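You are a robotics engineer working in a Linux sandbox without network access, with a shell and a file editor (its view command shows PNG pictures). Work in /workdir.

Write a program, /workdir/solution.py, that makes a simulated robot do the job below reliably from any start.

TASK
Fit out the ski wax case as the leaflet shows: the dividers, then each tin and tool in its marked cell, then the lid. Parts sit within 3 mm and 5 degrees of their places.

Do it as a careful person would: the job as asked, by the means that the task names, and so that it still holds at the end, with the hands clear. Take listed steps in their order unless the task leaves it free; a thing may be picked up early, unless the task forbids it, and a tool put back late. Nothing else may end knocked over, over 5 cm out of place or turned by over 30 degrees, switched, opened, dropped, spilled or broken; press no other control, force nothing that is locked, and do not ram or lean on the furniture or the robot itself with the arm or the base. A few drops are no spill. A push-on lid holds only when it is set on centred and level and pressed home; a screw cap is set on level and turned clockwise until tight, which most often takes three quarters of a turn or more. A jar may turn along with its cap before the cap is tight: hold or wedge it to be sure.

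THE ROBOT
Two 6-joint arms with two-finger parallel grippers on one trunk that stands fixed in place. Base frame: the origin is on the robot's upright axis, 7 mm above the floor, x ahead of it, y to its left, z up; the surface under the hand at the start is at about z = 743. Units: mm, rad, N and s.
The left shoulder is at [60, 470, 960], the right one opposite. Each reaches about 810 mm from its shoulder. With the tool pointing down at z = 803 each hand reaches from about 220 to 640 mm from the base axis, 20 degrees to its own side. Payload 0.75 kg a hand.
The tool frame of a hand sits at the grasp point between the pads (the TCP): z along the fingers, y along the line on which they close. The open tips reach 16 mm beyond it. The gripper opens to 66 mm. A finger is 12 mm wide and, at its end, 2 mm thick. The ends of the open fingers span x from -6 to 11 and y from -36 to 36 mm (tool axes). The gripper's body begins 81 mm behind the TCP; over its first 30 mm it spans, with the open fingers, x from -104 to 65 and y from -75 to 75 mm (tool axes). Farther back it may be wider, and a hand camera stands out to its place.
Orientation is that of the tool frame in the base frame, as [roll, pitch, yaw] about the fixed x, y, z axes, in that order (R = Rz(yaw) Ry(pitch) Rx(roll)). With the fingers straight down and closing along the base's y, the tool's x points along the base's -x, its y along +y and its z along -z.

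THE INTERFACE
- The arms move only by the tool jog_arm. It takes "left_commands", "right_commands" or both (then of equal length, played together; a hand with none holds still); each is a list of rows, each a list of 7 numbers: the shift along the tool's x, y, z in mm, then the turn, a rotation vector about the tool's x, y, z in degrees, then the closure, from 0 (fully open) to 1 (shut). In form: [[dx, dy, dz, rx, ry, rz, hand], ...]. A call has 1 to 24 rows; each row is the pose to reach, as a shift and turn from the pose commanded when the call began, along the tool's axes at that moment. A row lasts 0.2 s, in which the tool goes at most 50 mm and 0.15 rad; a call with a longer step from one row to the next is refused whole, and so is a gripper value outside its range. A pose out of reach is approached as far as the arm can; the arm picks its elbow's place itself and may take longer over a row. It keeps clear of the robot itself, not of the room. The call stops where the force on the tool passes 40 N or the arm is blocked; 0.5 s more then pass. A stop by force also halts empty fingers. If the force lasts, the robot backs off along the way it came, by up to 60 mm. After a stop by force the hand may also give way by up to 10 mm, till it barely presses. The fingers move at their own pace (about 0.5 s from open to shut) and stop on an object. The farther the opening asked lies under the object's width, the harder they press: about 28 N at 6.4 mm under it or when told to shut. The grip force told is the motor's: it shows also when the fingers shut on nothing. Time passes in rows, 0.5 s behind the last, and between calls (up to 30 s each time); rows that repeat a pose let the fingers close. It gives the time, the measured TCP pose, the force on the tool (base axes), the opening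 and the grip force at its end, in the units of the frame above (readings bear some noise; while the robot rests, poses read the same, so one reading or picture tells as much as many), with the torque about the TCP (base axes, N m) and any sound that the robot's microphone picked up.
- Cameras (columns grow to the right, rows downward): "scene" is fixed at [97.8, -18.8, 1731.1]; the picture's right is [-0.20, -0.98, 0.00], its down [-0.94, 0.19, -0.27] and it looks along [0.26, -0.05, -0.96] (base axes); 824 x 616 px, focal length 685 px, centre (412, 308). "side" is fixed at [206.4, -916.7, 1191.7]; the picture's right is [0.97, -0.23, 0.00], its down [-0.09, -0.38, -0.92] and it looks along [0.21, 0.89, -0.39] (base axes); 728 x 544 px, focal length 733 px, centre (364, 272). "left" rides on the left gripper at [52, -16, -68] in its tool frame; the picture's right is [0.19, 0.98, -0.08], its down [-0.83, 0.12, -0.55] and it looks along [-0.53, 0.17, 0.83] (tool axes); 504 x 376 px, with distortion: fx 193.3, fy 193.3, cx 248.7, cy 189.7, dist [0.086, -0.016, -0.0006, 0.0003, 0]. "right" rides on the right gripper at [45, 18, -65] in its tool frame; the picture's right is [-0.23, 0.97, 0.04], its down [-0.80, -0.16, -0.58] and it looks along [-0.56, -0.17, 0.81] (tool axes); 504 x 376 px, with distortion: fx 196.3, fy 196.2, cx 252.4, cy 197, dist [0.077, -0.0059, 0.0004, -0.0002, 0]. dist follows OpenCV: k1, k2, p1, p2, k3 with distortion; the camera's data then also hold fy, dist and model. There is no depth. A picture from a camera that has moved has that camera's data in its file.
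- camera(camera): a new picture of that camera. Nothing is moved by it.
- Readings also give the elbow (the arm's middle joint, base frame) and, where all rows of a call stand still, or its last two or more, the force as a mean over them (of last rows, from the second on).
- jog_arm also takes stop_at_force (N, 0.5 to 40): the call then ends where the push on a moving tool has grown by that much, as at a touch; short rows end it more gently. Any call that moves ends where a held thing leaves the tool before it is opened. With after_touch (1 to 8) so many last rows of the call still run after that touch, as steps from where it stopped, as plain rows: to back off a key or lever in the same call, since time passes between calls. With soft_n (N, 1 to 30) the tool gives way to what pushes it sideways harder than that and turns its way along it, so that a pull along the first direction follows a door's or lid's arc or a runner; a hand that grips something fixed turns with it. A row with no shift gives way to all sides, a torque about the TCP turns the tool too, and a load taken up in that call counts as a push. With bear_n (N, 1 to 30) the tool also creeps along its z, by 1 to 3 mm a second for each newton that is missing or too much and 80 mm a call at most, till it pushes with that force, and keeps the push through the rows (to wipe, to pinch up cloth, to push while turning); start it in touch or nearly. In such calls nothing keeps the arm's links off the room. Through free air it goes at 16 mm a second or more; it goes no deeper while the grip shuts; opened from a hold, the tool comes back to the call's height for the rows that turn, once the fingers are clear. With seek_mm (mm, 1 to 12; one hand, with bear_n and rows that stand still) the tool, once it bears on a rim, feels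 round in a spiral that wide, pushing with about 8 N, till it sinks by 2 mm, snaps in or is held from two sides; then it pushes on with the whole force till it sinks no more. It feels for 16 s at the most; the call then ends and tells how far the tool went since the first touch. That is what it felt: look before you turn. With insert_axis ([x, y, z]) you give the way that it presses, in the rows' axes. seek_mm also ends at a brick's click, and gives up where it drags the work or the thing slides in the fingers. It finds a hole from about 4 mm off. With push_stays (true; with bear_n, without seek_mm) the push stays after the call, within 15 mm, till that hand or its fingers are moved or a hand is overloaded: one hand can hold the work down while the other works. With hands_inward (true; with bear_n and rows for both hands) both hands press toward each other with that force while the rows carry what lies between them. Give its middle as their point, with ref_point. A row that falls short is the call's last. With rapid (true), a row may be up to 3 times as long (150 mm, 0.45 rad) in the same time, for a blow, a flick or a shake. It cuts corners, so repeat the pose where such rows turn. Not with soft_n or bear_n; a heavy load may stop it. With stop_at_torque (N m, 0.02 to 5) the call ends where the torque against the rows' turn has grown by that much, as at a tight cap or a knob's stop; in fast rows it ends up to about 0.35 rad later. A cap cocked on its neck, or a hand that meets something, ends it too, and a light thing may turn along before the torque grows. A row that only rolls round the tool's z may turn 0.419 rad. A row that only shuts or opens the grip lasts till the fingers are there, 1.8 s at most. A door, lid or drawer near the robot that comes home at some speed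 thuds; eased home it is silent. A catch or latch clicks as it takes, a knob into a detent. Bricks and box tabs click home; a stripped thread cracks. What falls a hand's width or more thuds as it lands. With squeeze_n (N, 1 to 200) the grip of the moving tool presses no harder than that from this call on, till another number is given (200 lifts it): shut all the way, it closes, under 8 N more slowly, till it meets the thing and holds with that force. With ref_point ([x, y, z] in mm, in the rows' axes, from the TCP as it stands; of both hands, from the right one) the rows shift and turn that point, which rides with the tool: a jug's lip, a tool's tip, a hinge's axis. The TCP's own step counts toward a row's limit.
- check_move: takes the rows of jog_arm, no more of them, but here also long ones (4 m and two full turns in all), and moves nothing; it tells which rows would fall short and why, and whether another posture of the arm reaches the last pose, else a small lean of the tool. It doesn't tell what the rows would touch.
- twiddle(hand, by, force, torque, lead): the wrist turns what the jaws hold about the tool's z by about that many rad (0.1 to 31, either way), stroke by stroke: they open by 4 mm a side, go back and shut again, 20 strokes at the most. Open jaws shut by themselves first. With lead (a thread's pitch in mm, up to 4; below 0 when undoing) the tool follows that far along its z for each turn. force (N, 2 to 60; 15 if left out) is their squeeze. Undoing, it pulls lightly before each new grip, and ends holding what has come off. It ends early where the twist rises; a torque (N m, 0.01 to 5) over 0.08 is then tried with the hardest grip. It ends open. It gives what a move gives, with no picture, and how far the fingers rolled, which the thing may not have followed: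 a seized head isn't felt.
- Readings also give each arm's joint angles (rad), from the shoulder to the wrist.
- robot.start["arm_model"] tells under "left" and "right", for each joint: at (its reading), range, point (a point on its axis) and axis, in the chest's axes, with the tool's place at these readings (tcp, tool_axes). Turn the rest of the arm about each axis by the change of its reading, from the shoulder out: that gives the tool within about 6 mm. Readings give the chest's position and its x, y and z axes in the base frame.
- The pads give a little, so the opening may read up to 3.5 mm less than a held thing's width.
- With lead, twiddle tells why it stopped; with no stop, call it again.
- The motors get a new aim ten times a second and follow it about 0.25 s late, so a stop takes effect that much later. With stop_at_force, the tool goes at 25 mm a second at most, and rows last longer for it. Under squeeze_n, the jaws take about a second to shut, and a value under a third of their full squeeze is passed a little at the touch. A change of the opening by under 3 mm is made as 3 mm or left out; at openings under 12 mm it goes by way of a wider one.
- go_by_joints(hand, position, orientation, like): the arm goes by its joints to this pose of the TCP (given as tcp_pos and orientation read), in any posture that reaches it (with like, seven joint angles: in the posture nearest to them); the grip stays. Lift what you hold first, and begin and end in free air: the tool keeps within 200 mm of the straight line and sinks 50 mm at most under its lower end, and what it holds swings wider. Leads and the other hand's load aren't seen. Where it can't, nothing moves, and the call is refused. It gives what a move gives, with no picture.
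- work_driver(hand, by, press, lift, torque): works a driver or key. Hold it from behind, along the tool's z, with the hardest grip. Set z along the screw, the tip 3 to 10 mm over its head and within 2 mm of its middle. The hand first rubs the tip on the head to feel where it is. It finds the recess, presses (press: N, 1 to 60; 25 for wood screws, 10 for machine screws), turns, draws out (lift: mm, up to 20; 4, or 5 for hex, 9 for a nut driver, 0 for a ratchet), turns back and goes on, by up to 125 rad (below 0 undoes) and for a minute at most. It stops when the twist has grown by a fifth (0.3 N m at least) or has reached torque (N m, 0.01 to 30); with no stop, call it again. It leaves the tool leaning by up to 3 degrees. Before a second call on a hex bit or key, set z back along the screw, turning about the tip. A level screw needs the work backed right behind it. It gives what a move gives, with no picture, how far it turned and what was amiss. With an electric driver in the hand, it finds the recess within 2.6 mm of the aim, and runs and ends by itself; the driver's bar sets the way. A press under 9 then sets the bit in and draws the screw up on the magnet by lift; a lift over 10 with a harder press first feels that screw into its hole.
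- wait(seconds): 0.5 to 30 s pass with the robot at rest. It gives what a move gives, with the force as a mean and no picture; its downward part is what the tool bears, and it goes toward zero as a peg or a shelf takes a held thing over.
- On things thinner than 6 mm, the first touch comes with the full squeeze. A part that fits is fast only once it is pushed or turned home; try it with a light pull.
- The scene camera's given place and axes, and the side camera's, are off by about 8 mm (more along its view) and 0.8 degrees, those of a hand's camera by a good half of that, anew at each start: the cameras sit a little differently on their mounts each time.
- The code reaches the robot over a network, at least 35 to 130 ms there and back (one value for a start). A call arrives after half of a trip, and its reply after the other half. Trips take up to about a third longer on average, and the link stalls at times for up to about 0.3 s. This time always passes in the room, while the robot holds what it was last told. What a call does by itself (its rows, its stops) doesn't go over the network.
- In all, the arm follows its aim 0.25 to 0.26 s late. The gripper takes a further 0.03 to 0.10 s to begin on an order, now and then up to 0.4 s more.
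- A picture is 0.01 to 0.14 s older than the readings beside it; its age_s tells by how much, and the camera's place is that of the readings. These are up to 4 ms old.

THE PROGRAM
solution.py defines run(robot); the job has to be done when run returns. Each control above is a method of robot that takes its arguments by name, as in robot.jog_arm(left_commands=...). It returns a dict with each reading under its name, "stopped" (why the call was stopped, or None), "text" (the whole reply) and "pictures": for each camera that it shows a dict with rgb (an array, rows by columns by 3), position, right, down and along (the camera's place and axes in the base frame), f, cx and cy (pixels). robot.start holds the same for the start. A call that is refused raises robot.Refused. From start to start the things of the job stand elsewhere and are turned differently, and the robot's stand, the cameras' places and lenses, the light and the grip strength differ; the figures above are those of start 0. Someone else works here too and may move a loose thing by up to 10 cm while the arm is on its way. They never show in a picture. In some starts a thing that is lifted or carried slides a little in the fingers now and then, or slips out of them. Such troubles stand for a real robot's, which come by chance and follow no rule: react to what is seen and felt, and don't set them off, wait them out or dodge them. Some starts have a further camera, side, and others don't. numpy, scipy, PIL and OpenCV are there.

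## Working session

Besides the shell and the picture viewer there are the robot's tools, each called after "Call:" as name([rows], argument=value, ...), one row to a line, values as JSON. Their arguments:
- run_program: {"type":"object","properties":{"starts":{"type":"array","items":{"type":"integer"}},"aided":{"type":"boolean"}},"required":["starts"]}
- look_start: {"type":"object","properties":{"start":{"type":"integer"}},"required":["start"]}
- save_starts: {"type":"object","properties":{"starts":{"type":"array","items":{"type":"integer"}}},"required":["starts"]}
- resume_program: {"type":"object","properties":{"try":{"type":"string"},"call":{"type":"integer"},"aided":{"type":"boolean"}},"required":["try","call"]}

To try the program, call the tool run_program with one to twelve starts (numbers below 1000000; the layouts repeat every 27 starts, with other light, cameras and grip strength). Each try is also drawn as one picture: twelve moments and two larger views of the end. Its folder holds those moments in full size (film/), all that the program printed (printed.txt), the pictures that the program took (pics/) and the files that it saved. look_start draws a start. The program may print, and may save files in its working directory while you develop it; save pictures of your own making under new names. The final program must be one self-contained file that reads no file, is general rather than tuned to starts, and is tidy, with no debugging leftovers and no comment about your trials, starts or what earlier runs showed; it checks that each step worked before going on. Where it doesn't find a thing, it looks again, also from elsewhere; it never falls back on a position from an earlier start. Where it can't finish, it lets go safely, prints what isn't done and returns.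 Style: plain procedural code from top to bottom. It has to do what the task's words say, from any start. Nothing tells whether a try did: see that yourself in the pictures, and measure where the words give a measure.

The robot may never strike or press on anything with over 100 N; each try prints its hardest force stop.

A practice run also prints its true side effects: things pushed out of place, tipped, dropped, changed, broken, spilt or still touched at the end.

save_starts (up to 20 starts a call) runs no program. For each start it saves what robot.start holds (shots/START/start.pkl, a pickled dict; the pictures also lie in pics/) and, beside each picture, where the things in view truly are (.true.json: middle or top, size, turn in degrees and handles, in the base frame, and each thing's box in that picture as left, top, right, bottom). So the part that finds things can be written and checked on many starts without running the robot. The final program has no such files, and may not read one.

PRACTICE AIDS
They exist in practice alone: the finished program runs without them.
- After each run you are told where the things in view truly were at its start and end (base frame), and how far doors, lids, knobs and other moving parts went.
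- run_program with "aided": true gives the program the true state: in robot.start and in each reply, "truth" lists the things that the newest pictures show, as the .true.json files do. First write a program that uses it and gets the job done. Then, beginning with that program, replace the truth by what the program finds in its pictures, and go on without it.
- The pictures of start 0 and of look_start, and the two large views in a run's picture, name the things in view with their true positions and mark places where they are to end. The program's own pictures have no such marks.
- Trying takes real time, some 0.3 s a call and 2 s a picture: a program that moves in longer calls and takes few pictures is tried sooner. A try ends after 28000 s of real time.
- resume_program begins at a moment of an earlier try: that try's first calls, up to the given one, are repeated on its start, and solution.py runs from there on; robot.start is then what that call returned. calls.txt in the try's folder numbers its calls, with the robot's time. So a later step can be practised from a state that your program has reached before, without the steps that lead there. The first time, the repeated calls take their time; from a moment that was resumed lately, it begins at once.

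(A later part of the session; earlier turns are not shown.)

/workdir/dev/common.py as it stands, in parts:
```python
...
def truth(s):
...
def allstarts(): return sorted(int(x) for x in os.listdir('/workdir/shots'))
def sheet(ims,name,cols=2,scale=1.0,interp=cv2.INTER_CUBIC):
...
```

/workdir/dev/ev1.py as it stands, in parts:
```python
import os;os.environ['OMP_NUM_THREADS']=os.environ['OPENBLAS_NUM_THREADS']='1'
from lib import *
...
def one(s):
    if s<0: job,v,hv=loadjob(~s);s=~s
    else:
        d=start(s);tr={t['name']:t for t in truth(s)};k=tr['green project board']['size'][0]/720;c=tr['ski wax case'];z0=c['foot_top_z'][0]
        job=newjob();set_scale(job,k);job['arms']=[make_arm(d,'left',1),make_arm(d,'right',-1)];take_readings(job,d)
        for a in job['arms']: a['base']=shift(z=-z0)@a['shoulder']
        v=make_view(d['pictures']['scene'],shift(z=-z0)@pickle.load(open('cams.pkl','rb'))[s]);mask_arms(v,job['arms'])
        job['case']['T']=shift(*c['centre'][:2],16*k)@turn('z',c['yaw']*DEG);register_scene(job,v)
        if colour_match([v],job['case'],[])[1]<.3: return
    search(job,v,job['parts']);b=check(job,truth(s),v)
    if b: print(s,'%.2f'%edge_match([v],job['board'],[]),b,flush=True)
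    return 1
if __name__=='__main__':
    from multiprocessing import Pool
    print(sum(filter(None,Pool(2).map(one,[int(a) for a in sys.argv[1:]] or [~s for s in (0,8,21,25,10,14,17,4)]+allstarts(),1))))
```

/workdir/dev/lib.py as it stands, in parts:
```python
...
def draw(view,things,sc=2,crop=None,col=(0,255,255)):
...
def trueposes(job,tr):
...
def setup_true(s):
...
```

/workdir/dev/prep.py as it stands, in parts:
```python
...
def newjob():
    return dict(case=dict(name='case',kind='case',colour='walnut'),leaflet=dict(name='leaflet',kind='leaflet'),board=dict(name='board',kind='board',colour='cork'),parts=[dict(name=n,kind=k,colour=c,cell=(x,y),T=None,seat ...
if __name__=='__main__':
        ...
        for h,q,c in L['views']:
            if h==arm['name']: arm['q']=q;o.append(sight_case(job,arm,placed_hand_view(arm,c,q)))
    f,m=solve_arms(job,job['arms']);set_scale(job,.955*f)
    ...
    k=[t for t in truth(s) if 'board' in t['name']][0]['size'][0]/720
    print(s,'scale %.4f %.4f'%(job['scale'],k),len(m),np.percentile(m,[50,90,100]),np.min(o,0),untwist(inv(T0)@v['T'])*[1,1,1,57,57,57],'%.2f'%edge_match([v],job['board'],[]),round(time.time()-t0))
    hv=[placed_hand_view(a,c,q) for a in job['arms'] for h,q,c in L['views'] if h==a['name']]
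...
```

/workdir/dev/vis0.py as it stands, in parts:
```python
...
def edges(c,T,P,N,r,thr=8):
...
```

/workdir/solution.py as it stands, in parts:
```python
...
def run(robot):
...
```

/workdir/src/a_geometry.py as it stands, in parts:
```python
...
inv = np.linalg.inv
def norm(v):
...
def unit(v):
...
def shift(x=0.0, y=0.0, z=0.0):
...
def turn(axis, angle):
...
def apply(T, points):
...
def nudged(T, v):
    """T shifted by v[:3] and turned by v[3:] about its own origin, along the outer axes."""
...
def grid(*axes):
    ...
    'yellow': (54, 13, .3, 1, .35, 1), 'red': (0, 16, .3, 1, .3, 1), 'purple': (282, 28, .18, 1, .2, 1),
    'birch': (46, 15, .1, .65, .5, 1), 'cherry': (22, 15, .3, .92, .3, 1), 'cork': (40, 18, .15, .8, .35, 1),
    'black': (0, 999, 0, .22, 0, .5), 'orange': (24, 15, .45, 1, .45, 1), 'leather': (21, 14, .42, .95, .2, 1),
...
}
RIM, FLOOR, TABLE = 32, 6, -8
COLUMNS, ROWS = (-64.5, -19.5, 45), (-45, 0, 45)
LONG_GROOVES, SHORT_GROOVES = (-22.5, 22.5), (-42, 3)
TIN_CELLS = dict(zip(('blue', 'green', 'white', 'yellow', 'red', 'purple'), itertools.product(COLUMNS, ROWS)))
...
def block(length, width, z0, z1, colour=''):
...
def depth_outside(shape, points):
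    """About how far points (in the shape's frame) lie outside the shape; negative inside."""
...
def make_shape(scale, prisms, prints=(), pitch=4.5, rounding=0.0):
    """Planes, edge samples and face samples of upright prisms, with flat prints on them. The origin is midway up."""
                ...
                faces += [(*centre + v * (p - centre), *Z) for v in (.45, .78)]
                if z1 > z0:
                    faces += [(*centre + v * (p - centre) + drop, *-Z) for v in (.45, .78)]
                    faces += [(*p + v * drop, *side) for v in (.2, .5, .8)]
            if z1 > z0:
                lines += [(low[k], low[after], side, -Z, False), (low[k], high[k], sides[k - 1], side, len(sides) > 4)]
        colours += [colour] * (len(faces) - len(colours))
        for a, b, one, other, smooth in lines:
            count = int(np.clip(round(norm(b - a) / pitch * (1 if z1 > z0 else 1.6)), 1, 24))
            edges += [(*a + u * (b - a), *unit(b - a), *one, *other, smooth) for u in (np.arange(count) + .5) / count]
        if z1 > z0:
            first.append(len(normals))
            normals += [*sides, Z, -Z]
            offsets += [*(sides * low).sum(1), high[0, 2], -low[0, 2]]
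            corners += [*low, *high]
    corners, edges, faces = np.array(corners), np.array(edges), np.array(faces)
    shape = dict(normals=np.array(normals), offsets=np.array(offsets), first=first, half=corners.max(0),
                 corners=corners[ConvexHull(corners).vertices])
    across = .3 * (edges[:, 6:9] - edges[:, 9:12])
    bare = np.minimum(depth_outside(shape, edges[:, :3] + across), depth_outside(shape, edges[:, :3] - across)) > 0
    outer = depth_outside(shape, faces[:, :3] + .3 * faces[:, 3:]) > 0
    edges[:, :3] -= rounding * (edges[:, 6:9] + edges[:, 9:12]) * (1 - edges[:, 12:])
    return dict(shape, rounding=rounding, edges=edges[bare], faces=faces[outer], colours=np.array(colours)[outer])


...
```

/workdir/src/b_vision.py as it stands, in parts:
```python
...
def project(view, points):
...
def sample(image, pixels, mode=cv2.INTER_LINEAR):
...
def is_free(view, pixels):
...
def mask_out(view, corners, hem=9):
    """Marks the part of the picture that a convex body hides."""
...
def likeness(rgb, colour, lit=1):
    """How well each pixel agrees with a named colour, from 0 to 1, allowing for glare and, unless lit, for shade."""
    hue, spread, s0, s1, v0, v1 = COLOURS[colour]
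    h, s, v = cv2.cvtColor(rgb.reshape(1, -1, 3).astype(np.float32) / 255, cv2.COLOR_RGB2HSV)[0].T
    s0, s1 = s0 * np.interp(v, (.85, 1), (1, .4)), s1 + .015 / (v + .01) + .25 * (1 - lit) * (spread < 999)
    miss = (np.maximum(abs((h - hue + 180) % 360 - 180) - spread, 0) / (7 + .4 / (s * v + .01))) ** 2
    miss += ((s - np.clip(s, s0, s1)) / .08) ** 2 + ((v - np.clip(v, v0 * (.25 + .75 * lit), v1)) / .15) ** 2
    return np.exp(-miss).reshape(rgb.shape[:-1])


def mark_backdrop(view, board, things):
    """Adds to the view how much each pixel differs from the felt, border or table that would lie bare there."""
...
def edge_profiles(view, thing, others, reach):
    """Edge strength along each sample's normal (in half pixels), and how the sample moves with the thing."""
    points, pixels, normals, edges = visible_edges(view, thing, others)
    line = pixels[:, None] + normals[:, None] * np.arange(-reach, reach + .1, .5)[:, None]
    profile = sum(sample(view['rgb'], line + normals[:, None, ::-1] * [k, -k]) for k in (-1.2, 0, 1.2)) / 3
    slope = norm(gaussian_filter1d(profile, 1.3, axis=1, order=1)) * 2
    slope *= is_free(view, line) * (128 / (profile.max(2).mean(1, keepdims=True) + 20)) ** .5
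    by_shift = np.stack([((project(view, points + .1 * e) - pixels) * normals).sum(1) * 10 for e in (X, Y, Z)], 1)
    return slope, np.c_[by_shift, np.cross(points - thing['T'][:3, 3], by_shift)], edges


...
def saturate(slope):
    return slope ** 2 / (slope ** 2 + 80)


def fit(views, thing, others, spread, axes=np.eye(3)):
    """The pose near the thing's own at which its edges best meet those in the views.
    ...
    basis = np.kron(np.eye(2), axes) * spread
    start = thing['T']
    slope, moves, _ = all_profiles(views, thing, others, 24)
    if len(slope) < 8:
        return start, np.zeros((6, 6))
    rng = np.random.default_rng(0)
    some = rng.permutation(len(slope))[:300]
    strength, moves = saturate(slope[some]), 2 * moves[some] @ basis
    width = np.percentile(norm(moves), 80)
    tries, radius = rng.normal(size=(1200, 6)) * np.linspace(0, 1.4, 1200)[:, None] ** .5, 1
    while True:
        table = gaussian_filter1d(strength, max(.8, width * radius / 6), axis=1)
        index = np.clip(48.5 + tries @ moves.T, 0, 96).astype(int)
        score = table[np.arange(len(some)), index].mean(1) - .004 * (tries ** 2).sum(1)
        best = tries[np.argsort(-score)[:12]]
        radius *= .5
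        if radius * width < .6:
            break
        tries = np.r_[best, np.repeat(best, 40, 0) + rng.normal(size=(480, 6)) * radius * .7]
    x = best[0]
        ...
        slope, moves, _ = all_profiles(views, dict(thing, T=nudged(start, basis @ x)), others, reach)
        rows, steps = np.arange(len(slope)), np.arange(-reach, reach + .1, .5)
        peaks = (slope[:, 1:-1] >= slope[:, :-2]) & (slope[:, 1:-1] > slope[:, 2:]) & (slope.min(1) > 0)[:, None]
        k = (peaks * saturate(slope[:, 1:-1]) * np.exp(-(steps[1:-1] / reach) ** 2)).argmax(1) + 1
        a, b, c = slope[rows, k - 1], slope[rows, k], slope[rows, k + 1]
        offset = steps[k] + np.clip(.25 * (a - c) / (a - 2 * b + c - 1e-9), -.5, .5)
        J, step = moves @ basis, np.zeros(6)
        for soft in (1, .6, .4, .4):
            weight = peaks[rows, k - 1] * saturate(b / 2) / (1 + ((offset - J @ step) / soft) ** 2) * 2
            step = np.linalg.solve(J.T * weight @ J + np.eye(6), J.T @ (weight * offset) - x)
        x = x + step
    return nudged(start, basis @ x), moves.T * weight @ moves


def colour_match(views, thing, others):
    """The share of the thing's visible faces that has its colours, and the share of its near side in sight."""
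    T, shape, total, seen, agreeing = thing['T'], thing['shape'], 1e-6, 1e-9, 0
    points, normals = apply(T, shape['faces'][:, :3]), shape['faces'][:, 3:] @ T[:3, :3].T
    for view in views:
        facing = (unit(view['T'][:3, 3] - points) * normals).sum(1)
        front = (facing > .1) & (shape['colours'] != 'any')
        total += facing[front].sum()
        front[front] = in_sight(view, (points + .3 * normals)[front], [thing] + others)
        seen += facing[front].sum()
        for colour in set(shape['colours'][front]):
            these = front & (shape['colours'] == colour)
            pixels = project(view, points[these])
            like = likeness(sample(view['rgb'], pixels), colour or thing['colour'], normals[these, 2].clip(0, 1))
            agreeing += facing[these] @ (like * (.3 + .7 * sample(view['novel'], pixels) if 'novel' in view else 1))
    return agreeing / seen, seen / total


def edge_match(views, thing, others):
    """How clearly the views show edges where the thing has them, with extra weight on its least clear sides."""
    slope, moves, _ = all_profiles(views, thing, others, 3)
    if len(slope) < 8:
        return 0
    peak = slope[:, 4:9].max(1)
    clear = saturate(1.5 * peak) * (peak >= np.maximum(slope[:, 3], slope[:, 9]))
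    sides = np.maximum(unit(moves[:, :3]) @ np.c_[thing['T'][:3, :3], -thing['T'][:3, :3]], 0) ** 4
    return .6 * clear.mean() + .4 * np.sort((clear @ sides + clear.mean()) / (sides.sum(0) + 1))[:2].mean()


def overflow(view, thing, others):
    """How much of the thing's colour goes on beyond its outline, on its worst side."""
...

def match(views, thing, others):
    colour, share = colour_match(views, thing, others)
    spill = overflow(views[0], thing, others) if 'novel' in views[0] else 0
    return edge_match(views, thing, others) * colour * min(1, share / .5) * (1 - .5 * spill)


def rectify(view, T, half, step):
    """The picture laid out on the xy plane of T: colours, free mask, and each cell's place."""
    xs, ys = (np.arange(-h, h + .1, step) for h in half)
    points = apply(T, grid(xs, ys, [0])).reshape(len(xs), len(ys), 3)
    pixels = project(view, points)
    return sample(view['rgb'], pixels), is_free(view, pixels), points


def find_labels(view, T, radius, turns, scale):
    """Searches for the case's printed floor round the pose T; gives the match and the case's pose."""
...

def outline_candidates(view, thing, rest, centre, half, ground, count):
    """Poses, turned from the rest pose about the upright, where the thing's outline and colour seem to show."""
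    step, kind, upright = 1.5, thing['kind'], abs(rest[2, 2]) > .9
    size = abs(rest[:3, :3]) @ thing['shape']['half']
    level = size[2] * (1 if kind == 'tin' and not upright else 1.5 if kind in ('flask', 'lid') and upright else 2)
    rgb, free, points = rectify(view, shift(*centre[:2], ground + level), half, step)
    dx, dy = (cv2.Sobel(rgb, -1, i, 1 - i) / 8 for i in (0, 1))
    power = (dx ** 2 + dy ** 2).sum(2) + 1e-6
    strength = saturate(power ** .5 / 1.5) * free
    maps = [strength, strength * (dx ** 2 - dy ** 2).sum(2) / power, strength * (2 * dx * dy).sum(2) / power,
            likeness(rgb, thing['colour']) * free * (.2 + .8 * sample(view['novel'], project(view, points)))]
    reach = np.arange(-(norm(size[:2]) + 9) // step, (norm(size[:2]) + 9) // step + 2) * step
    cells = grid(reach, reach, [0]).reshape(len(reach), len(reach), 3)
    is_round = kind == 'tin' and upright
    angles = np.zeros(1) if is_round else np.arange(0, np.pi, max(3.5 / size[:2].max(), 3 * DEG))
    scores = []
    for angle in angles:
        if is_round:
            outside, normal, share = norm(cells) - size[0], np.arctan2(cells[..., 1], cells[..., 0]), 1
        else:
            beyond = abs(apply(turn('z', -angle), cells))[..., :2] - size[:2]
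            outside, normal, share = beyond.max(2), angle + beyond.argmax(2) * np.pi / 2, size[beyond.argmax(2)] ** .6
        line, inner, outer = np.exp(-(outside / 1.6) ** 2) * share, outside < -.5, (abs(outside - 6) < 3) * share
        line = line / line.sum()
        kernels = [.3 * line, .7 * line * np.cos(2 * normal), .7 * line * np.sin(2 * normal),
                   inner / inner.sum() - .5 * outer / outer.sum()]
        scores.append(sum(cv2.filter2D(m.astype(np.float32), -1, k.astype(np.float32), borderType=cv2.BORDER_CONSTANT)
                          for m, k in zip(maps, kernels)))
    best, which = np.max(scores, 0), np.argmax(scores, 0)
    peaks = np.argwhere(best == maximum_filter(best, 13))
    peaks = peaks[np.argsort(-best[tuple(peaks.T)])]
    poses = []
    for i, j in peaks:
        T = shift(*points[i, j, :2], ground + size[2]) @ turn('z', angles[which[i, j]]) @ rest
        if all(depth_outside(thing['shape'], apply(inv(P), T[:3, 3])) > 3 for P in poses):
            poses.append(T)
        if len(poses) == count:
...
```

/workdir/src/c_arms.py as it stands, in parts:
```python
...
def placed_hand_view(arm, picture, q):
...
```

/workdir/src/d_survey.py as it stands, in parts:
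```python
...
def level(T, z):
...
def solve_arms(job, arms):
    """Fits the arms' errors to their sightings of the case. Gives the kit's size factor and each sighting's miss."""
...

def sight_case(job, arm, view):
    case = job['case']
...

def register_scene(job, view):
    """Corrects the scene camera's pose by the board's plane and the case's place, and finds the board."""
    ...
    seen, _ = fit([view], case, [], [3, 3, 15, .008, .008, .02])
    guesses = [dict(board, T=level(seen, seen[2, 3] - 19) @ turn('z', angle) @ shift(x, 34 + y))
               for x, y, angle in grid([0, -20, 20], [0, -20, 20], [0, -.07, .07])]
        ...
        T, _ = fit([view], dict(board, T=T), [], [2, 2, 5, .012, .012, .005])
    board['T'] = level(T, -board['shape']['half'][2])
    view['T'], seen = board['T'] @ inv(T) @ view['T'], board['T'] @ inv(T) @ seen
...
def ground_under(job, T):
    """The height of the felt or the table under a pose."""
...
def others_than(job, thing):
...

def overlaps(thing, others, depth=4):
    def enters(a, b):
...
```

```bash
cd /workdir/dev && python - <<'E'
s=open('ev1.py').read()
s=s.replace("    return 1\n","""    if b:
        w=dict(v,rgb=draw(v,others_than(job,None),2,None,(255,0,255)).astype('f'),focal=v['focal']*2,centre=v['centre']*2+.5)
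        return cv2.putText(rectify(w,job['board']['T']@shift(0,20)@turn('z',-np.pi/2),(220,420),1.1)[0].astype('u1'),str(s),(5,20),0,.7,(0,255,255),2)
""")
s=s.replace("print(sum(filter(None,Pool(2).map(one,","ims=[i for i in Pool(2).map(one,").replace("allstarts(),1))))","allstarts(),1) if i is not None];print(len(ims));sheet(ims[:6],'a',2)")
open('ev1.py','w').write(s)
E
python ev1.py -26 -11 -15 22 47 43 >/dev/null; python -c "
from ev1 import *
import cProfile,pstats
cProfile.run('one(-1)','/tmp/p');pstats.Stats('/tmp/p').sort_stats('cumtime').print_stats(14)" | tail -18 | cut -c1-130
```

```text
   ncalls  tottime  percall  cumtime  percall filename:lineno(function)
        1    0.000    0.000    9.490    9.490 {built-in method builtins.exec}
        1    0.002    0.002    9.490    9.490 <string>:1(<module>)
        1    0.000    0.000    9.489    9.489 /workdir/dev/ev1.py:14(one)
        1    0.001    0.001    9.378    9.378 /workdir/src/d_survey.py:122(search)
       12    0.010    0.001    8.908    0.742 /workdir/src/d_survey.py:89(guesses_for)
       12    0.180    0.015    7.780    0.648 /workdir/src/b_vision.py:254(outline_candidates)
      945    0.037    0.000    6.798    0.007 {built-in method builtins.sum}
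     1440    0.004    0.000    6.681    0.005 /workdir/src/b_vision.py:280(<genexpr>)
     1152    6.638    0.006    6.638    0.006 {filter2D}
      146    0.167    0.001    0.887    0.006 /workdir/src/b_vision.py:136(fit)
      657    0.004    0.000    0.609    0.001 /workdir/src/b_vision.py:128(all_profiles)
      657    0.045    0.000    0.605    0.001 /workdir/src/b_vision.py:117(edge_profiles)
    35799    0.440    0.000    0.440    0.000 {method 'reduce' of 'numpy.ufunc' objects}
        2    0.123    0.061    0.374    0.187 /workdir/src/d_survey.py:107(best_together)
```

View /workdir/v/a.png

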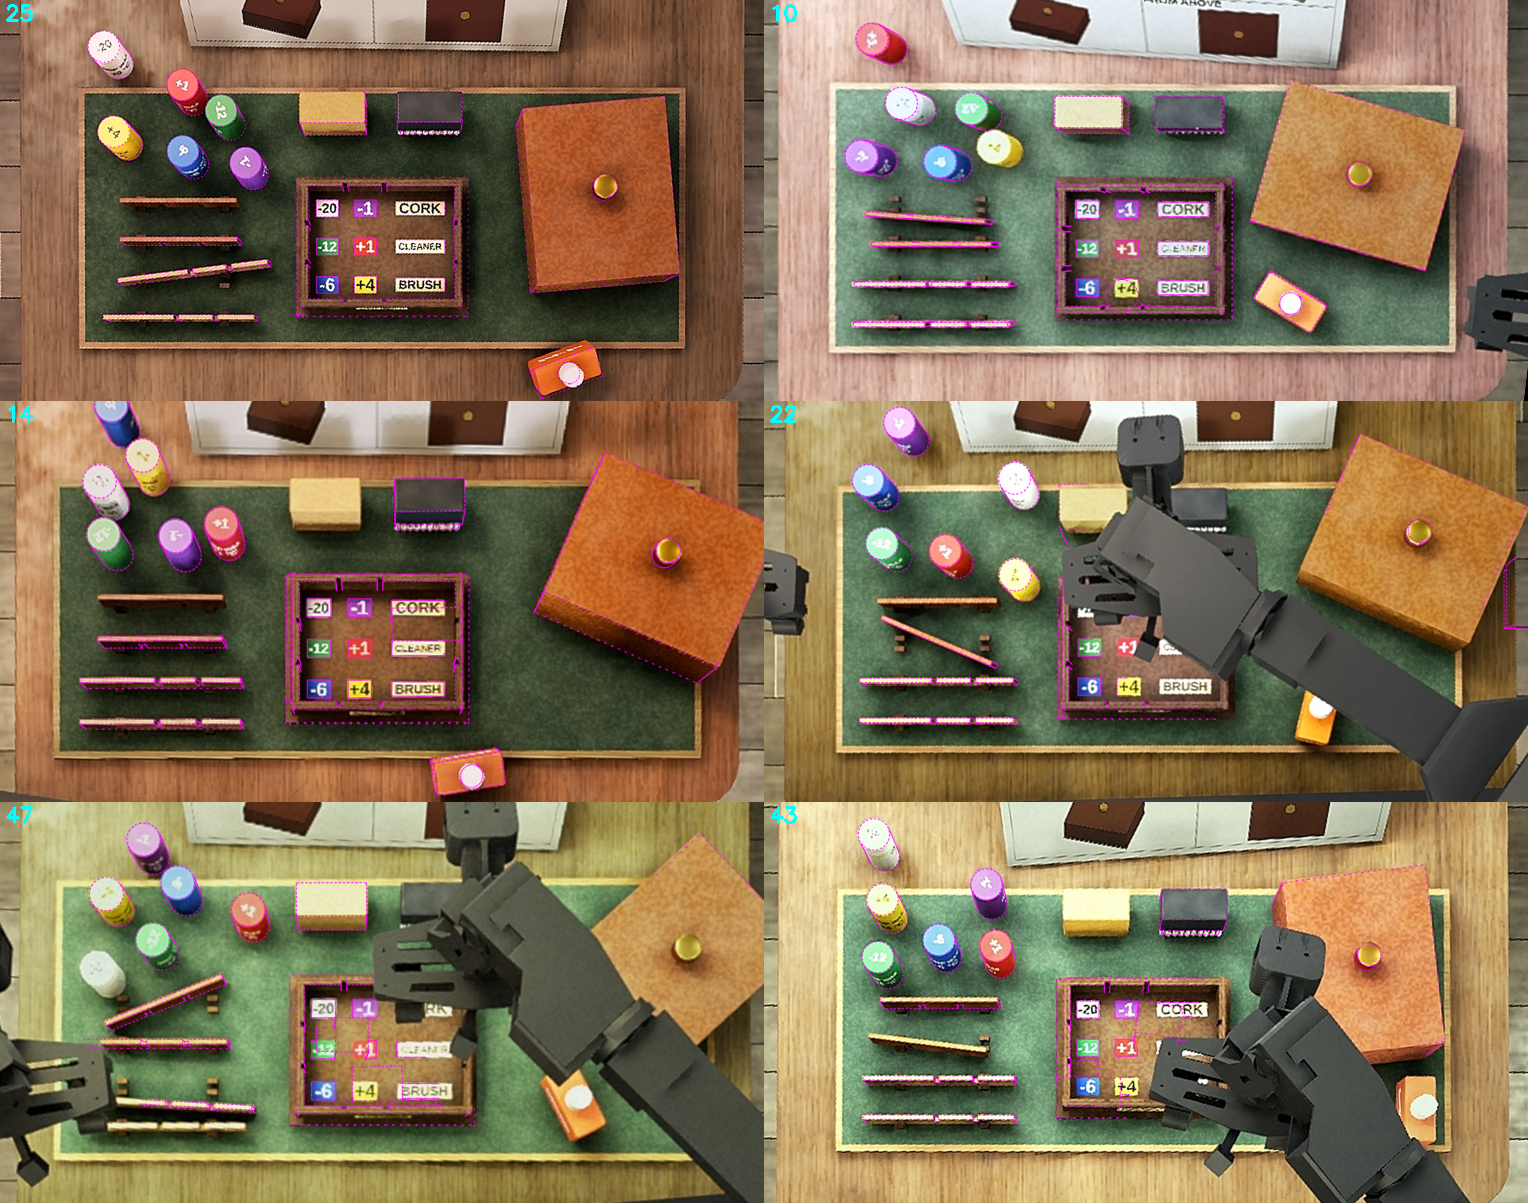

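```bash
cd /workdir/src && python - <<'E'
s=open('d_survey.py').read()
a=s.index("def overlaps(")
s=s[:a]+'''def overlaps(a, b):
    def enters(one, other):
        depth = depth_outside(other['shape'], apply(inv(other['T']) @ one['T'], one['shape']['faces'][:, :3] * .8))
        return (depth < (5 if one['kind'] in DIVIDERS and other['kind'] in DIVIDERS else -3)).mean() > .12
    near = norm(a['T'][:3, 3] - b['T'][:3, 3]) < norm(a['shape']['half']) + norm(b['shape']['half'])
    return near and (enters(a, b) or enters(b, a))


def over_case(job, T, margin=0):
    return (abs(apply(inv(job['case']['T']), T[:3, 3])) < job['case']['shape']['half'] + margin)[:2].all()


def fallen_poses(kind):
    return [turn('x', np.pi / 2), turn('y', np.pi / 2)][:dict(lid=0, tin=1, long=1, short=1).get(kind, 2)]


def weigh(job, views, thing, T, spread):
    """A guess that the thing is at about T, with how well the views bear it out."""
    guess = dict(thing, T=T)
    others = [other for other in others_than(job, thing) if other['kind'] == 'case' or not overlaps(guess, other)]
    lean = .03 * spread if thing['kind'] == 'flask' else .003 * spread
    guess['T'], _ = fit(views[:1], guess, others, [spread, spread, 0, lean, lean, spread / thing['shape']['half'].max()])
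    matches, shares = [], []
    for view in views:
        seen = dict(guess, T=fit([view], guess, others, [1.5, 1.5, 1, .01, .01, .01])[0])
        colour, share = colour_match([view], seen, others)
        spill = overflow(view, seen, others) if thing['kind'] in DIVIDERS and 'novel' in view else 0
        matches.append(edge_match([view], seen, others) * colour * (1 - .5 * spill))
        shares.append(share ** 2)
    doubt = max(0, .3 - sum(shares))
    guess['match'] = (np.dot(matches, shares) + doubt * (thing['match'] if T is thing['T'] else 0)) / (sum(shares) + doubt)
    return guess


def new_guesses(job, views, thing, rest):
    board, eye, guesses = job['board'], views[0]['T'][:3, 3], []
    unexplained = dict(views[0], free=views[0]['free'].copy())
    for other in [job['leaflet']] + ([] if thing['lifted'] else [job['case']]):
        mask_out(unexplained, apply(other['T'], other['shape']['corners'] * .92), 1)
    for T in outline_candidates(unexplained, thing, rest, apply(board['T'], 30 * Y), abs(board['T'][:2, :2]) @ [450, 260]):
        ray = T[:3, 3] - eye
        for ground in (FLOOR, RIM) if over_case(job, T) else (ground_under(job, T),):
            guess = weigh(job, views, thing, shift(*ray * ground / ray[2]) @ T, 3)
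            guess['match'] *= (1 if rest[2, 2] > .9 else .85) * (.8 if over_case(job, T) else 1)
            if not any(overlaps(guess, part) for part in job['parts'] if part['seated']):
                guesses.append(guess)
    return guesses


def best_together(options):
    """Takes one guess or None from each list, so that no two overlap and they match best as a whole."""
    clashes, beam = {}, [(0, [])]
    for guesses in options:
        grown = [(total + np.log(.2), chosen + [None]) for total, chosen in beam]
        for (total, chosen), guess in itertools.product(beam, [guess for guess in guesses if guess['match'] > .2]):
            for other in filter(None, chosen):
                if (id(guess), id(other)) not in clashes:
                    clashes[id(guess), id(other)] = overlaps(guess, other)
            if not any(clashes[id(guess), id(other)] for other in filter(None, chosen)):
                grown.append((total + np.log(guess['match']), chosen + [guess]))
        beam = sorted(grown, key=lambda entry: -entry[0])[:400]
    return beam[0][1]


def survey(job, views):
    """Confirms where the loose parts are, and searches the first view for any that are not. None means not found."""
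    loose = [thing for thing in job['parts'] if not thing['seated']]
    guesses = {thing['name']: [] for thing in loose}
    mark_backdrop(views[0], job['board'], others_than(job, None))
    for thing, other in itertools.product(loose, loose):
        if other['T'] is not None and (other is thing or thing['kind'] == other['kind'] == 'tin' and len(views) > 1):
            guess = weigh(job, views, thing, other['T'], 2)
            moved = norm(apply(guess['T'] - other['T'], thing['shape']['corners'])).max() > 4
            guesses[thing['name']].append(guess if moved else dict(guess, T=other['T']))
    chosen = best_together([guesses[thing['name']] for thing in loose])
    for fallen, enough in ((False, .45), (True, .55)):
        unsure = {thing['name']: thing for thing, guess in zip(loose, chosen)
                  if (not guess or guess['match'] < enough) and not fallen
                  or fallen and thing['name'] in unsure and (thing['lifted'] or not guess or guess['match'] < enough)}
        for thing in unsure.values():
            for rest in fallen_poses(thing['kind']) if fallen else [np.eye(4)]:
                guesses[thing['name']] += new_guesses(job, views, thing, rest)
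        chosen = best_together([guesses[thing['name']] for thing in loose])
    for thing, guess in zip(loose, chosen):
        thing['T'], thing['match'] = (guess['T'], guess['match']) if guess else (None, 0)


'''
open('d_survey.py','w').write(s)
s=open('b_vision.py').read()
a=s.index("def match(");b=s.index("def rectify")
s=s[:a]+s[b:]
s=s.replace("def outline_candidates(view, thing, rest, centre, half, ground, count):","def outline_candidates(view, thing, rest, centre, half):")
s=s.replace("    step, kind, upright = 1.5, thing['kind'], abs(rest[2, 2]) > .9\n","    kind, upright = thing['kind'], abs(rest[2, 2]) > .9\n    step, count = (3.5, 3) if kind == 'lid' else (2, 7)\n")
s=s.replace("ground + level","level").replace("ground + size[2]","size[2]").replace("(outside / 1.6)","(outside / step)")
s=s.replace("s0 * np.interp(v, (.85, 1), (1, .4))","s0 * (1 - (.4 + .5 * lit) * np.interp(v, (.65, .9), (0, 1)))")
s=s.replace("""        front = (facing > .1) & (shape['colours'] != 'any')
""","""        front, facing = (facing > .1) & (shape['colours'] != 'any'), np.minimum(facing, .35)
""")
open('b_vision.py','w').write(s)
s=open('a_geometry.py').read()
s=s.replace("RIM, FLOOR, TABLE = 32, 6, -8\n","RIM, FLOOR, TABLE = 32, 6, -8\nDIVIDERS = ('long', 'short')\n").replace("'cherry': (22, 15,","'cherry': (26, 19,")
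open('a_geometry.py','w').write(s)
E
cd ../dev && sed -i "s/T=None,seated=False/T=None,seated=False,lifted=False,match=0/" prep.py && python prep.py >/dev/null && sed -i "s/search(job,v,job\['parts'\])/survey(job,[v])/; s/sh>.7:/sh>.9:/" ev1.py && time python ev1.py
```

```text
10 0.91 ['yellow tin e14 m37 true e99 c38 o0']
17 0.80 ['brush e350 m72 true e87 c75 o7']
2 0.72 ['cork e309 m51 true e97 c83 o0']
4 0.82 ['brush e489 m32 true e73 c58 o21']
5 0.90 ['cork e396 m42 true e88 c92 o57']
7 0.82 ['lid e999 m0 true e76 c90 o47']
15 0.69 ['short divider e140 m64 true e68 c98 o34']
16 0.75 ['cork e441 m53 true e80 c81 o2']
19 0.77 ['cork e285 m55 true e89 c91 o25']
17 0.77 ['brush e350 m60 true e84 c67 o7']
20 0.92 ['brush e366 m65 true e67 c97 o30']
27 0.91 ['cork e364 m63 true e89 c86 o34']
29 0.72 ['short divider e44 m55 true e55 c71 o70']
31 0.58 ['blue tin e8 m71 true e78 c83 o0']
33 0.83 ['cork e467 m40 true e94 c79 o15']
34 0.71 ['short divider e42 m51 true e49 c75 o78', 'cork e506 m41 true e91 c89 o3']
37 0.79 ['red tin e603 m51 true e87 c70 o80']
40 0.81 ['short divider e146 m41 true e49 c96 o6', 'short divider e148 m41 true e55 c94 o8']
43 0.89 ['short divider e47 m48 true e68 c73 o63', 'cork e364 m54 true e96 c79 o1', 'yellow tin e10 m37 true e97 c56 o1']
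47 0.76 ['short divider e44 m70 true e53 c96 o13', 'yellow tin e17 m28 true e96 c37 o3']
48 0.81 ['red tin e19 m32 true e84 c73 o2']
51 0.79 ['flask e999 m0 true e79 c94 o41']
55 0.91 ['cork e549 m41 true e95 c91 o0']
61 0.87 ['short divider e42 m61 true e53 c80 o89']
63 0.62 ['short divider e44 m52 true e56 c99 o45']
25
real	6m4.034s
user	11m42.292s
sys	0m5.921s
```

```bash
cd /workdir/dev && cat > t.py <<'E'
import lib,ev1
from ev1 import *
og=lib.new_guesses
for s,n in ((-18,'brush'),(2,'cork'),(40,'short divider'),(-11,'yellow tin'),(7,'lid')):
    def ng(job,views,thing,rest):
        if thing['name']!=n: return []
        g=og(job,views,thing,rest);P=trueposes(job,truth(s if s>=0 else ~s))[n]
        print(n,rest[2,2].round(),[(int(min(norm(x['T'][:2,3]-T[:2,3]) for T,_ in P)),int(x['match']*100),*apply(inv(job['board']['T']),x['T'][:3,3])[:2].astype(int).tolist()) for x in g]);return g
    lib.new_guesses=ng;ev1.check=lambda *a:[];one(s)
E
python t.py
```

```text
brush 1.0 [(2, 63, 50, 109), (364, 45, 410, 141), (409, 29, 428, 261), (379, 36, 232, -222), (350, 72, 159, -223), (376, 41, 410, 210), (495, 41, 180, -368)]
cork 1.0 [(7, 44, -58, 102), (356, 42, 296, 83), (309, 51, 249, 89), (483, 37, 412, 6), (257, 38, -295, 211), (491, 27, 412, -26), (376, 51, 310, 39)]
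cork 0.0 [(1, 23, -58, 108), (373, 38, 311, 67), (405, 26, -420, -75), (479, 23, 406, -4), (313, 40, 253, 87), (378, 11, -420, -5), (467, 22, 406, 62)]
cork 0.0 [(24, 10, -39, 95), (21, 11, -75, 95), (361, 31, 299, 72), (254, 20, -293, 209), (294, 39, 233, 81), (457, 15, 383, -4), (525, 34, 435, -65)]
short divider 1.0 [(12, 25, -263, 0), (4, 50, -270, -28), (493, 42, 217, -61), (431, 26, 155, 0), (138, 44, -136, -30), (146, 59, -129, -23), (246, 41, -31, 39), (244, 34, -33, 32), (339, 16, -270, 340)]
short divider 0.0 [(497, 22, 222, -49), (439, 21, 164, 0), (441, 20, 158, 78), (583, 13, 300, -126), (620, 18, 341, 70), (595, 18, 313, 91), (594, 17, 318, 17)]
yellow tin 1.0 [(328, 31, 142, -79), (12, 24, -137, 68), (123, 37, -32, 109), (88, 28, -70, 109), (386, 47, 235, 43), (58, 0, -206, 57), (139, 0, -289, 63)]
yellow tin 0.0 [(93, 40, -67, 114), (337, 33, 149, -85), (14, 37, -162, 77), (398, 12, 248, 44), (301, 12, 144, 6), (404, 10, 125, -225), (140, 15, -262, -12)]
lid 1.0 [(2, 78, 277, 38), (97, 29, 281, -57), (696, 10, -404, -110)]
```

```bash
cd /workdir/dev && cat > ev2.py <<'E'
import os;os.environ['OMP_NUM_THREADS']=os.environ['OPENBLAS_NUM_THREADS']='1'
from lib import *
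def one(s):
    job,v,hv=setup_true(s);rng=np.random.default_rng(s);R=[]
    for p in job['parts']:
        if p['tilt']>3: continue
        ot=others_than(job,p);W=sorted([w for w in hv if colour_match([w],p,ot)[1]>.75],key=lambda w:norm(w['T'][:3,3]-p['T'][:3,3]))[:3]
        for w in [v,v]+W:
            a=3/p['shape']['half'].max();T,_=fit([w],dict(p,T=nudged(p['T'],rng.normal(size=6)*[2,2,0,0,0,a*.6])),ot,[3,3,0,0,0,a])
            F,_=fit([w],dict(p,T=nudged(p['T'],np.r_[unit(rng.normal(size=2))*60,0,0,0,.5])),[],[3,3,0,0,0,a])
            R.append((p['kind'],w is v,norm(T[:2,3]-p['T'][:2,3]),edge_match([w],dict(p,T=T),ot),colour_match([w],dict(p,T=T),ot)[0],edge_match([w],dict(p,T=F),[])))
    return R
if __name__=='__main__':
    from multiprocessing import Pool
    R=sum(Pool(2).map(one,(0,8,21,25,10,14,17,4)),[])
    for k in('long','short','tin','brush','cork','flask','lid'):
        print('%6s'%k,*['| e50 %.1f >3: %2d%% edge %d-%d col %d-%d false %d-%d'%(np.median(A[:,0]),100*(A[:,0]>3).mean(),*np.percentile(100*A[:,1],[5,50]),*np.percentile(100*A[:,2],[5,50]),*np.percentile(100*A[:,3],[50,95])) for sc in(1,0) for A in[np.array([r[2:] for r in R if r[0]==k and r[1]==sc])]])
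E
python ev2.py; cd ../src; python - <<'E'
s=open('b_vision.py').read()
s=s.replace("""    profile = sum(sample(view['rgb'], line + normals[:, None, ::-1] * [k, -k]) for k in (-1.2, 0, 1.2)) / 3
    slope = norm(gaussian_filter1d(profile, 1.3, axis=1, order=1)) * 2
    slope *= is_free(view, line) * (128 / (profile.max(2).mean(1, keepdims=True) + 20)) ** .5
""","""    profiles = np.array([sample(view['rgb'], line + normals[:, None, ::-1] * [k, -k]) for k in (-1.7, 0, 1.7)])
    slopes = 2 * gaussian_filter1d(profiles, 1.3, axis=2, order=1)
    slope = np.maximum(norm(slopes.mean(0)) - gaussian_filter1d(norm(slopes - slopes.mean(0)).mean(0), 2, axis=1), .01)
    slope *= is_free(view, line) * (128 / (gaussian_filter1d(profiles[1].max(2), 8, axis=1) + 20)) ** .5
""")
s=s.replace("    return slope ** 2 / (slope ** 2 + 80)","    return slope / (slope + 12)")
s=s.replace("saturate(1.5 * peak) *","np.minimum(1.4 * saturate(peak), 1) *").replace("saturate(b / 2) /","saturate(b) ** 2 /").replace("soft) ** 2) * 2","soft) ** 2) * 4").replace("saturate(power ** .5 / 1.5)","1.5 * saturate(power ** .5) ** 2")
open('b_vision.py','w').write(s)
E
cd ../dev; python ev2.py
```

```text
  long | e50 1.6 >3:  9% edge 66-81 col 83-95 false 40-48 | e50 0.5 >3:  2% edge 58-78 col 93-99 false 34-50
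 short | e50 1.1 >3: 12% edge 61-75 col 93-99 false 41-49 | e50 0.6 >3: 10% edge 54-74 col 90-99 false 35-48
   tin | e50 0.8 >3: 12% edge 71-88 col 77-99 false 39-58 | e50 0.8 >3:  0% edge 61-83 col 68-97 false 34-76
 brush | e50 0.4 >3:  0% edge 69-80 col 96-99 false 34-48 | e50 0.6 >3:  0% edge 67-79 col 86-97 false 28-39
  cork | e50 0.9 >3:  0% edge 67-91 col 96-99 false 34-48 | e50 0.6 >3:  0% edge 60-78 col 88-99 false 30-38
 flask | e50 1.1 >3:  0% edge 87-90 col 88-97 false 36-40 | e50 0.7 >3:  7% edge 65-80 col 88-96 false 29-44
   lid | e50 1.0 >3:  0% edge 83-89 col 88-91 false 33-39 | e50 1.0 >3:  0% edge 75-83 col 86-93 false 21-32
  long | e50 2.4 >3: 31% edge 53-74 col 83-95 false 26-33 | e50 0.5 >3:  6% edge 54-72 col 92-99 false 26-38
 short | e50 1.4 >3: 18% edge 50-66 col 92-99 false 27-32 | e50 0.6 >3: 16% edge 46-66 col 89-99 false 25-36
   tin | e50 0.9 >3: 12% edge 73-87 col 77-99 false 23-45 | e50 0.8 >3:  1% edge 56-79 col 68-97 false 25-73
 brush | e50 0.6 >3:  0% edge 63-75 col 96-99 false 19-28 | e50 0.6 >3:  0% edge 59-76 col 85-97 false 19-26
  cork | e50 0.9 >3:  0% edge 68-85 col 96-99 false 20-24 | e50 0.6 >3:  0% edge 52-72 col 88-99 false 21-29
 flask | e50 1.0 >3:  0% edge 85-87 col 88-96 false 20-29 | e50 0.7 >3:  7% edge 57-76 col 88-96 false 19-29
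   lid | e50 1.0 >3:  0% edge 76-88 col 88-91 false 18-21 | e50 1.0 >3:  0% edge 66-77 col 86-93 false 15-22
```

```bash
cd /workdir/src; python - <<'E'
s=open('a_geometry.py').read()
s=s.replace("""            count = int(np.clip(round(norm(b - a) / pitch * (1 if z1 > z0 else 1.6)), 1, 24))
            edges += [(*a + u * (b - a), *unit(b - a), *one, *other, smooth) for u in (np.arange(count) + .5) / count]
""","""            length, curved = norm(b - a), len(sides) > 4
            count = int(np.clip(round(length / pitch * (1 if z1 > z0 else 1.6)), 1 if curved else 4, 24))
            edges += [(*(a + b) / 2 + u * (length - 4) * unit(b - a), *unit(b - a), *one, *other, smooth,
                       length + 9 * curved) for u in (np.arange(count) + .5) / count - .5]
""").replace("(1 - edges[:, 12:])","(1 - edges[:, 12:13])")
open('a_geometry.py','w').write(s)
s=open('b_vision.py').read()
s=s.replace("""    profiles = np.array([sample(view['rgb'], line + normals[:, None, ::-1] * [k, -k]) for k in (-1.7, 0, 1.7)])
""","""    run = np.minimum(.2 * edges[:, 13] * view['focal'][0] / norm(points - view['T'][:3, 3]), 1.7)
    along = (normals[:, ::-1] * [1, -1] * run[:, None])[:, None]
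    profiles = np.array([sample(view['rgb'], line + k * along) for k in (-1, 0, 1)])
""")
s=s.replace("""    width = np.percentile(norm(moves), 80)
""","""    width = np.percentile(norm(moves), 80)
    rarity = (np.maximum(unit(moves) @ unit(moves).T, 0) ** 2).sum(1).clip(4) ** -.5
    strength *= (rarity / rarity.mean())[:, None]
""")
open('b_vision.py','w').write(s)
s=open('d_survey.py').read()
s=s.replace("(total + np.log(.2), chosen + [None])","(total, chosen + [None])").replace("guess['match'] > .2]","guess['match'] > .25]")
s=s.replace("total + np.log(guess['match'])","total + (guess['match'] - .25) * (3 if guess['kind'] == 'lid' else 1)")
s=s.replace("""(.8 if over_case(job, T) else 1)
""","""(.8 if over_case(job, T) else 1)
            guess['match'] *= np.interp((abs(apply(inv(board['T']), T[:3, 3]) - 40 * Y)[:2] - [400, 250]).max(), (0, 50), (1, .4))
""")
s=s.replace("spill = overflow(view, seen, others) if thing['kind'] in DIVIDERS and 'novel' in view else 0","spill = overflow(view, seen, others) * (.5 if thing['kind'] in DIVIDERS else .25) if 'novel' in view else 0").replace("(1 - .5 * spill)","(1 - spill)")
open('d_survey.py','w').write(s)
E
cd ../dev; python prep.py; python ev2.py; time python ev1.py
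```

```text
0 scale 0.9998 0.9903 20 [ 2.57  4.09 36.25] [0.53 0.71 0.56] [-10.37  -4.37  -8.04  -0.24   0.52  -0.14] 0.59 5
8 scale 0.9574 0.9597 20 [2.28 3.14 5.21] [0.42 0.58 0.71] [16.63  7.82 20.67  0.6  -0.96  2.  ] 0.83 4
21 scale 0.9375 0.9403 19 [ 1.61  2.78 24.25] [0.46 0.73 0.49] [  4.92  -8.96 -20.96  -0.39  -0.21   0.43] 0.80 4
25 scale 0.9241 0.9236 20 [2.   4.2  6.02] [0.58 0.78 0.64] [-1.95 12.55 18.19  0.7   0.17  1.42] 0.91 4
10 scale 0.9460 0.9472 20 [1.85 2.88 3.52] [0.57 0.66 0.77] [-16.48 -13.99  -1.54  -0.74   0.75  -2.1 ] 0.93 4
14 scale 0.9821 0.9861 20 [2.07 3.46 6.18] [0.62 0.73 0.69] [-7.16  7.12  9.1   0.34  0.39 -0.73] 0.62 5
17 scale 0.9474 0.9486 20 [1.89 3.18 3.81] [0.33 0.64 0.73] [  9.4    1.19 -30.26   0.03  -0.63  -1.3 ] 0.80 4
4 scale 0.9858 0.9833 20 [ 2.12  5.59 26.54] [0.46 0.75 0.53] [ -0.17   3.68 -19.7    0.17   0.11   0.45] 0.85 4
  long | e50 0.7 >3:  3% edge 61-79 col 83-95 false 28-37 | e50 0.6 >3:  4% edge 55-74 col 93-99 false 29-47
 short | e50 0.7 >3:  6% edge 56-72 col 95-99 false 27-37 | e50 0.7 >3: 16% edge 47-68 col 85-99 false 26-38
   tin | e50 0.7 >3:  8% edge 74-86 col 77-98 false 23-46 | e50 0.9 >3:  0% edge 56-79 col 68-97 false 27-69
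 brush | e50 0.5 >3:  0% edge 64-78 col 97-99 false 20-30 | e50 0.6 >3:  0% edge 63-77 col 86-97 false 20-27
  cork | e50 0.6 >3:  0% edge 68-87 col 96-99 false 19-28 | e50 0.5 >3:  0% edge 56-74 col 88-99 false 20-27
 flask | e50 0.7 >3:  0% edge 85-89 col 88-96 false 21-26 | e50 0.8 >3:  7% edge 62-78 col 88-96 false 20-34
   lid | e50 0.9 >3:  0% edge 77-87 col 88-91 false 17-21 | e50 1.0 >3:  0% edge 66-79 col 86-93 false 16-22
2 0.76 ['short divider e41 m67 true e71 c99 o31', 'cork e999 m0 true e94 c81 o2']
4 0.82 ['brush e999 m0 true e67 c58 o22']
15 0.63 ['purple tin e999 m0 true e74 c27 o2']
19 0.75 ['cork e10 m37 true e86 c91 o37']
23 0.76 ['short divider e8 m60 true e62 c98 o26']
31 0.58 ['blue tin e8 m72 true e81 c83 o0']
40 0.57 ['short divider e29 m79 true e39 c95 o15']
37 0.73 ['red tin e21 m28 true e84 c70 o79']
47 0.80 ['yellow tin e999 m0 true e95 c37 o6']
48 0.74 ['red tin e10 m31 true e76 c72 o3']
60 0.71 ['short divider e28 m57 true e58 c98 o56']
61 0.82 ['short divider e42 m47 true e65 c99 o56']
12
real	6m49.627s
user	13m14.865s
sys	0m7.892s
```

```bash
cd /workdir/src; python - <<'E'
s=open('b_vision.py').read()
s=s.replace("""    maps = [strength,""","""    middles = project(view, points + (size[2] - level) * Z)
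    maps = [strength,""")
s=s.replace("likeness(rgb, thing['colour']) * free * (.2 + .8 * sample(view['novel'], project(view, points)))]","likeness(sample(view['rgb'], middles), thing['colour'], .7) * free * (.2 + .8 * sample(view['novel'], middles))]")
s=s.replace("points + (size[2] - level) * Z)","points + (kind == 'tin') * (size[2] - level) * Z)")
open('b_vision.py','w').write(s)
s=open('d_survey.py').read()
s=s.replace("@ T, 3)","@ T, 5)").replace("lean = .03 * spread if thing['kind'] == 'flask' else .003 * spread","lean = .025 * spread if thing['kind'] == 'flask' else .002 * spread")
s=s.replace("lean, lean, spread / thing","lean, lean, .6 * spread / thing")
a=s.index("    guesses = [dict(board, T=level(seen");b=s.index("    board['T'] = level(T")
s=s[:a]+"""    green = dict(view, rgb=np.dstack([100 * likeness(view['rgb'], 'felt')] * 3).astype(np.float32))
    felt = dict(shape=make_shape(scale, [block(703, 293, 0, .1)], pitch=15))
    guesses = [fit([green], dict(felt, T=level(seen, seen[2, 3] - 15) @ turn('z', angle) @ shift(x, y)), [],
                   [10, 10, 6, .005, .005, .025])[0] for x, y, angle in grid([0, -30, 30], [35, 5, 65], [0, -.07, .07])]
    T = max(guesses, key=lambda T: edge_match([green], dict(felt, T=T), []))
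    for picture, spread in ((green, [3, 3, 8, .012, .012, .006]), (view, [.5, .5, 2, .003, .003, .001])):
        T, _ = fit([picture], dict(felt, T=T), [], spread)
    T = T @ shift(z=-board['shape']['half'][2])
"""+s[b:]
a=s.index("def sight_case(");b=s.index("def register_scene")
s=s[:a]+'''def sight_case(job, arm, q, picture):
    """Notes where a picture shows the case, first where the arm's model expects it and then farther round."""
    case, view = job['case'], placed_hand_view(arm, picture, q)
    guesses = [dict(case), dict(case, T=find_labels(view, case['T'], 70, np.arange(-9, 10, 3) * DEG, job['scale'])[1])]
    for guess, spread in itertools.product(guesses, ([3, 3, 5, .03, .03, .02], [1, 1, 2, .02, .02, .01])):
        guess['T'], _ = fit([view], guess, [], spread)
    best = max(guesses, key=lambda guess: edge_match([view], guess, []))
    if colour_match([view], best, [])[1] > .45 and edge_match([view], best, []) > .58:
        arm['sightings'].append((q, inv(view['T']) @ best['T']))


'''+s[b:]
open('d_survey.py','w').write(s)
s=open('../dev/prep.py').read()
s=s.replace("arm['q']=q;o.append(sight_case(job,arm,placed_hand_view(arm,c,q)))","sight_case(job,arm,q,c);arm['sightings'] and solve_arms(job,[arm])").replace("np.min(o,0),","")
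open('../dev/prep.py','w').write(s)
E
cd ../dev; python prep.py; time python ev1.py 2 4 15 19 23 31 40 37 47 48 60 61 -1 -11 -15
```

```text
0 scale 0.9910 0.9903 19 [1.94 3.39 4.31] [-18.15 -14.79  -5.93  -0.82   0.99  -0.26] 0.59 6
8 scale 0.9571 0.9597 20 [2.31 3.08 5.21] [15.91 -3.68 24.78 -0.02 -0.9   2.02] 0.80 5
21 scale 0.9369 0.9403 19 [1.39 2.03 3.19] [-12.72 -14.99  -7.49  -0.63   0.49   0.39] 0.60 6
25 scale 0.9259 0.9236 20 [1.91 3.38 5.59] [-5.46  6.21 20.31  0.34  0.37  1.41] 0.85 5
10 scale 0.9460 0.9472 20 [1.86 2.88 3.52] [-9.02 -6.87  2.71 -0.35  0.34 -2.05] 0.92 5
14 scale 0.9821 0.9861 20 [2.05 3.46 6.14] [-3.83  9.54  7.71  0.47  0.21 -0.72] 0.62 6
17 scale 0.9475 0.9486 20 [1.89 3.18 3.81] [ -0.71  -9.17 -20.05  -0.56  -0.09  -1.33] 0.77 6
4 scale 0.9890 0.9833 19 [1.86 2.35 2.8 ] [ -0.44  -0.43 -18.77  -0.07   0.12   0.43] 0.83 6
4 0.80 ['brush e999 m0 true e64 c58 o21']
19 0.74 ['short divider e43 m62 true e53 c99 o7']
15 0.53 ['purple tin e999 m0 true e73 c28 o1']
40 0.59 ['short divider e29 m76 true e48 c99 o15']
37 0.67 ['red tin e21 m28 true e86 c70 o78']
60 0.46 ['short divider e29 m49 true e56 c98 o57']
61 0.51 ['blue tin e8 m83 true e93 c90 o0']
7
real	1m55.852s
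user	3m37.227s
sys	0m2.449s
```

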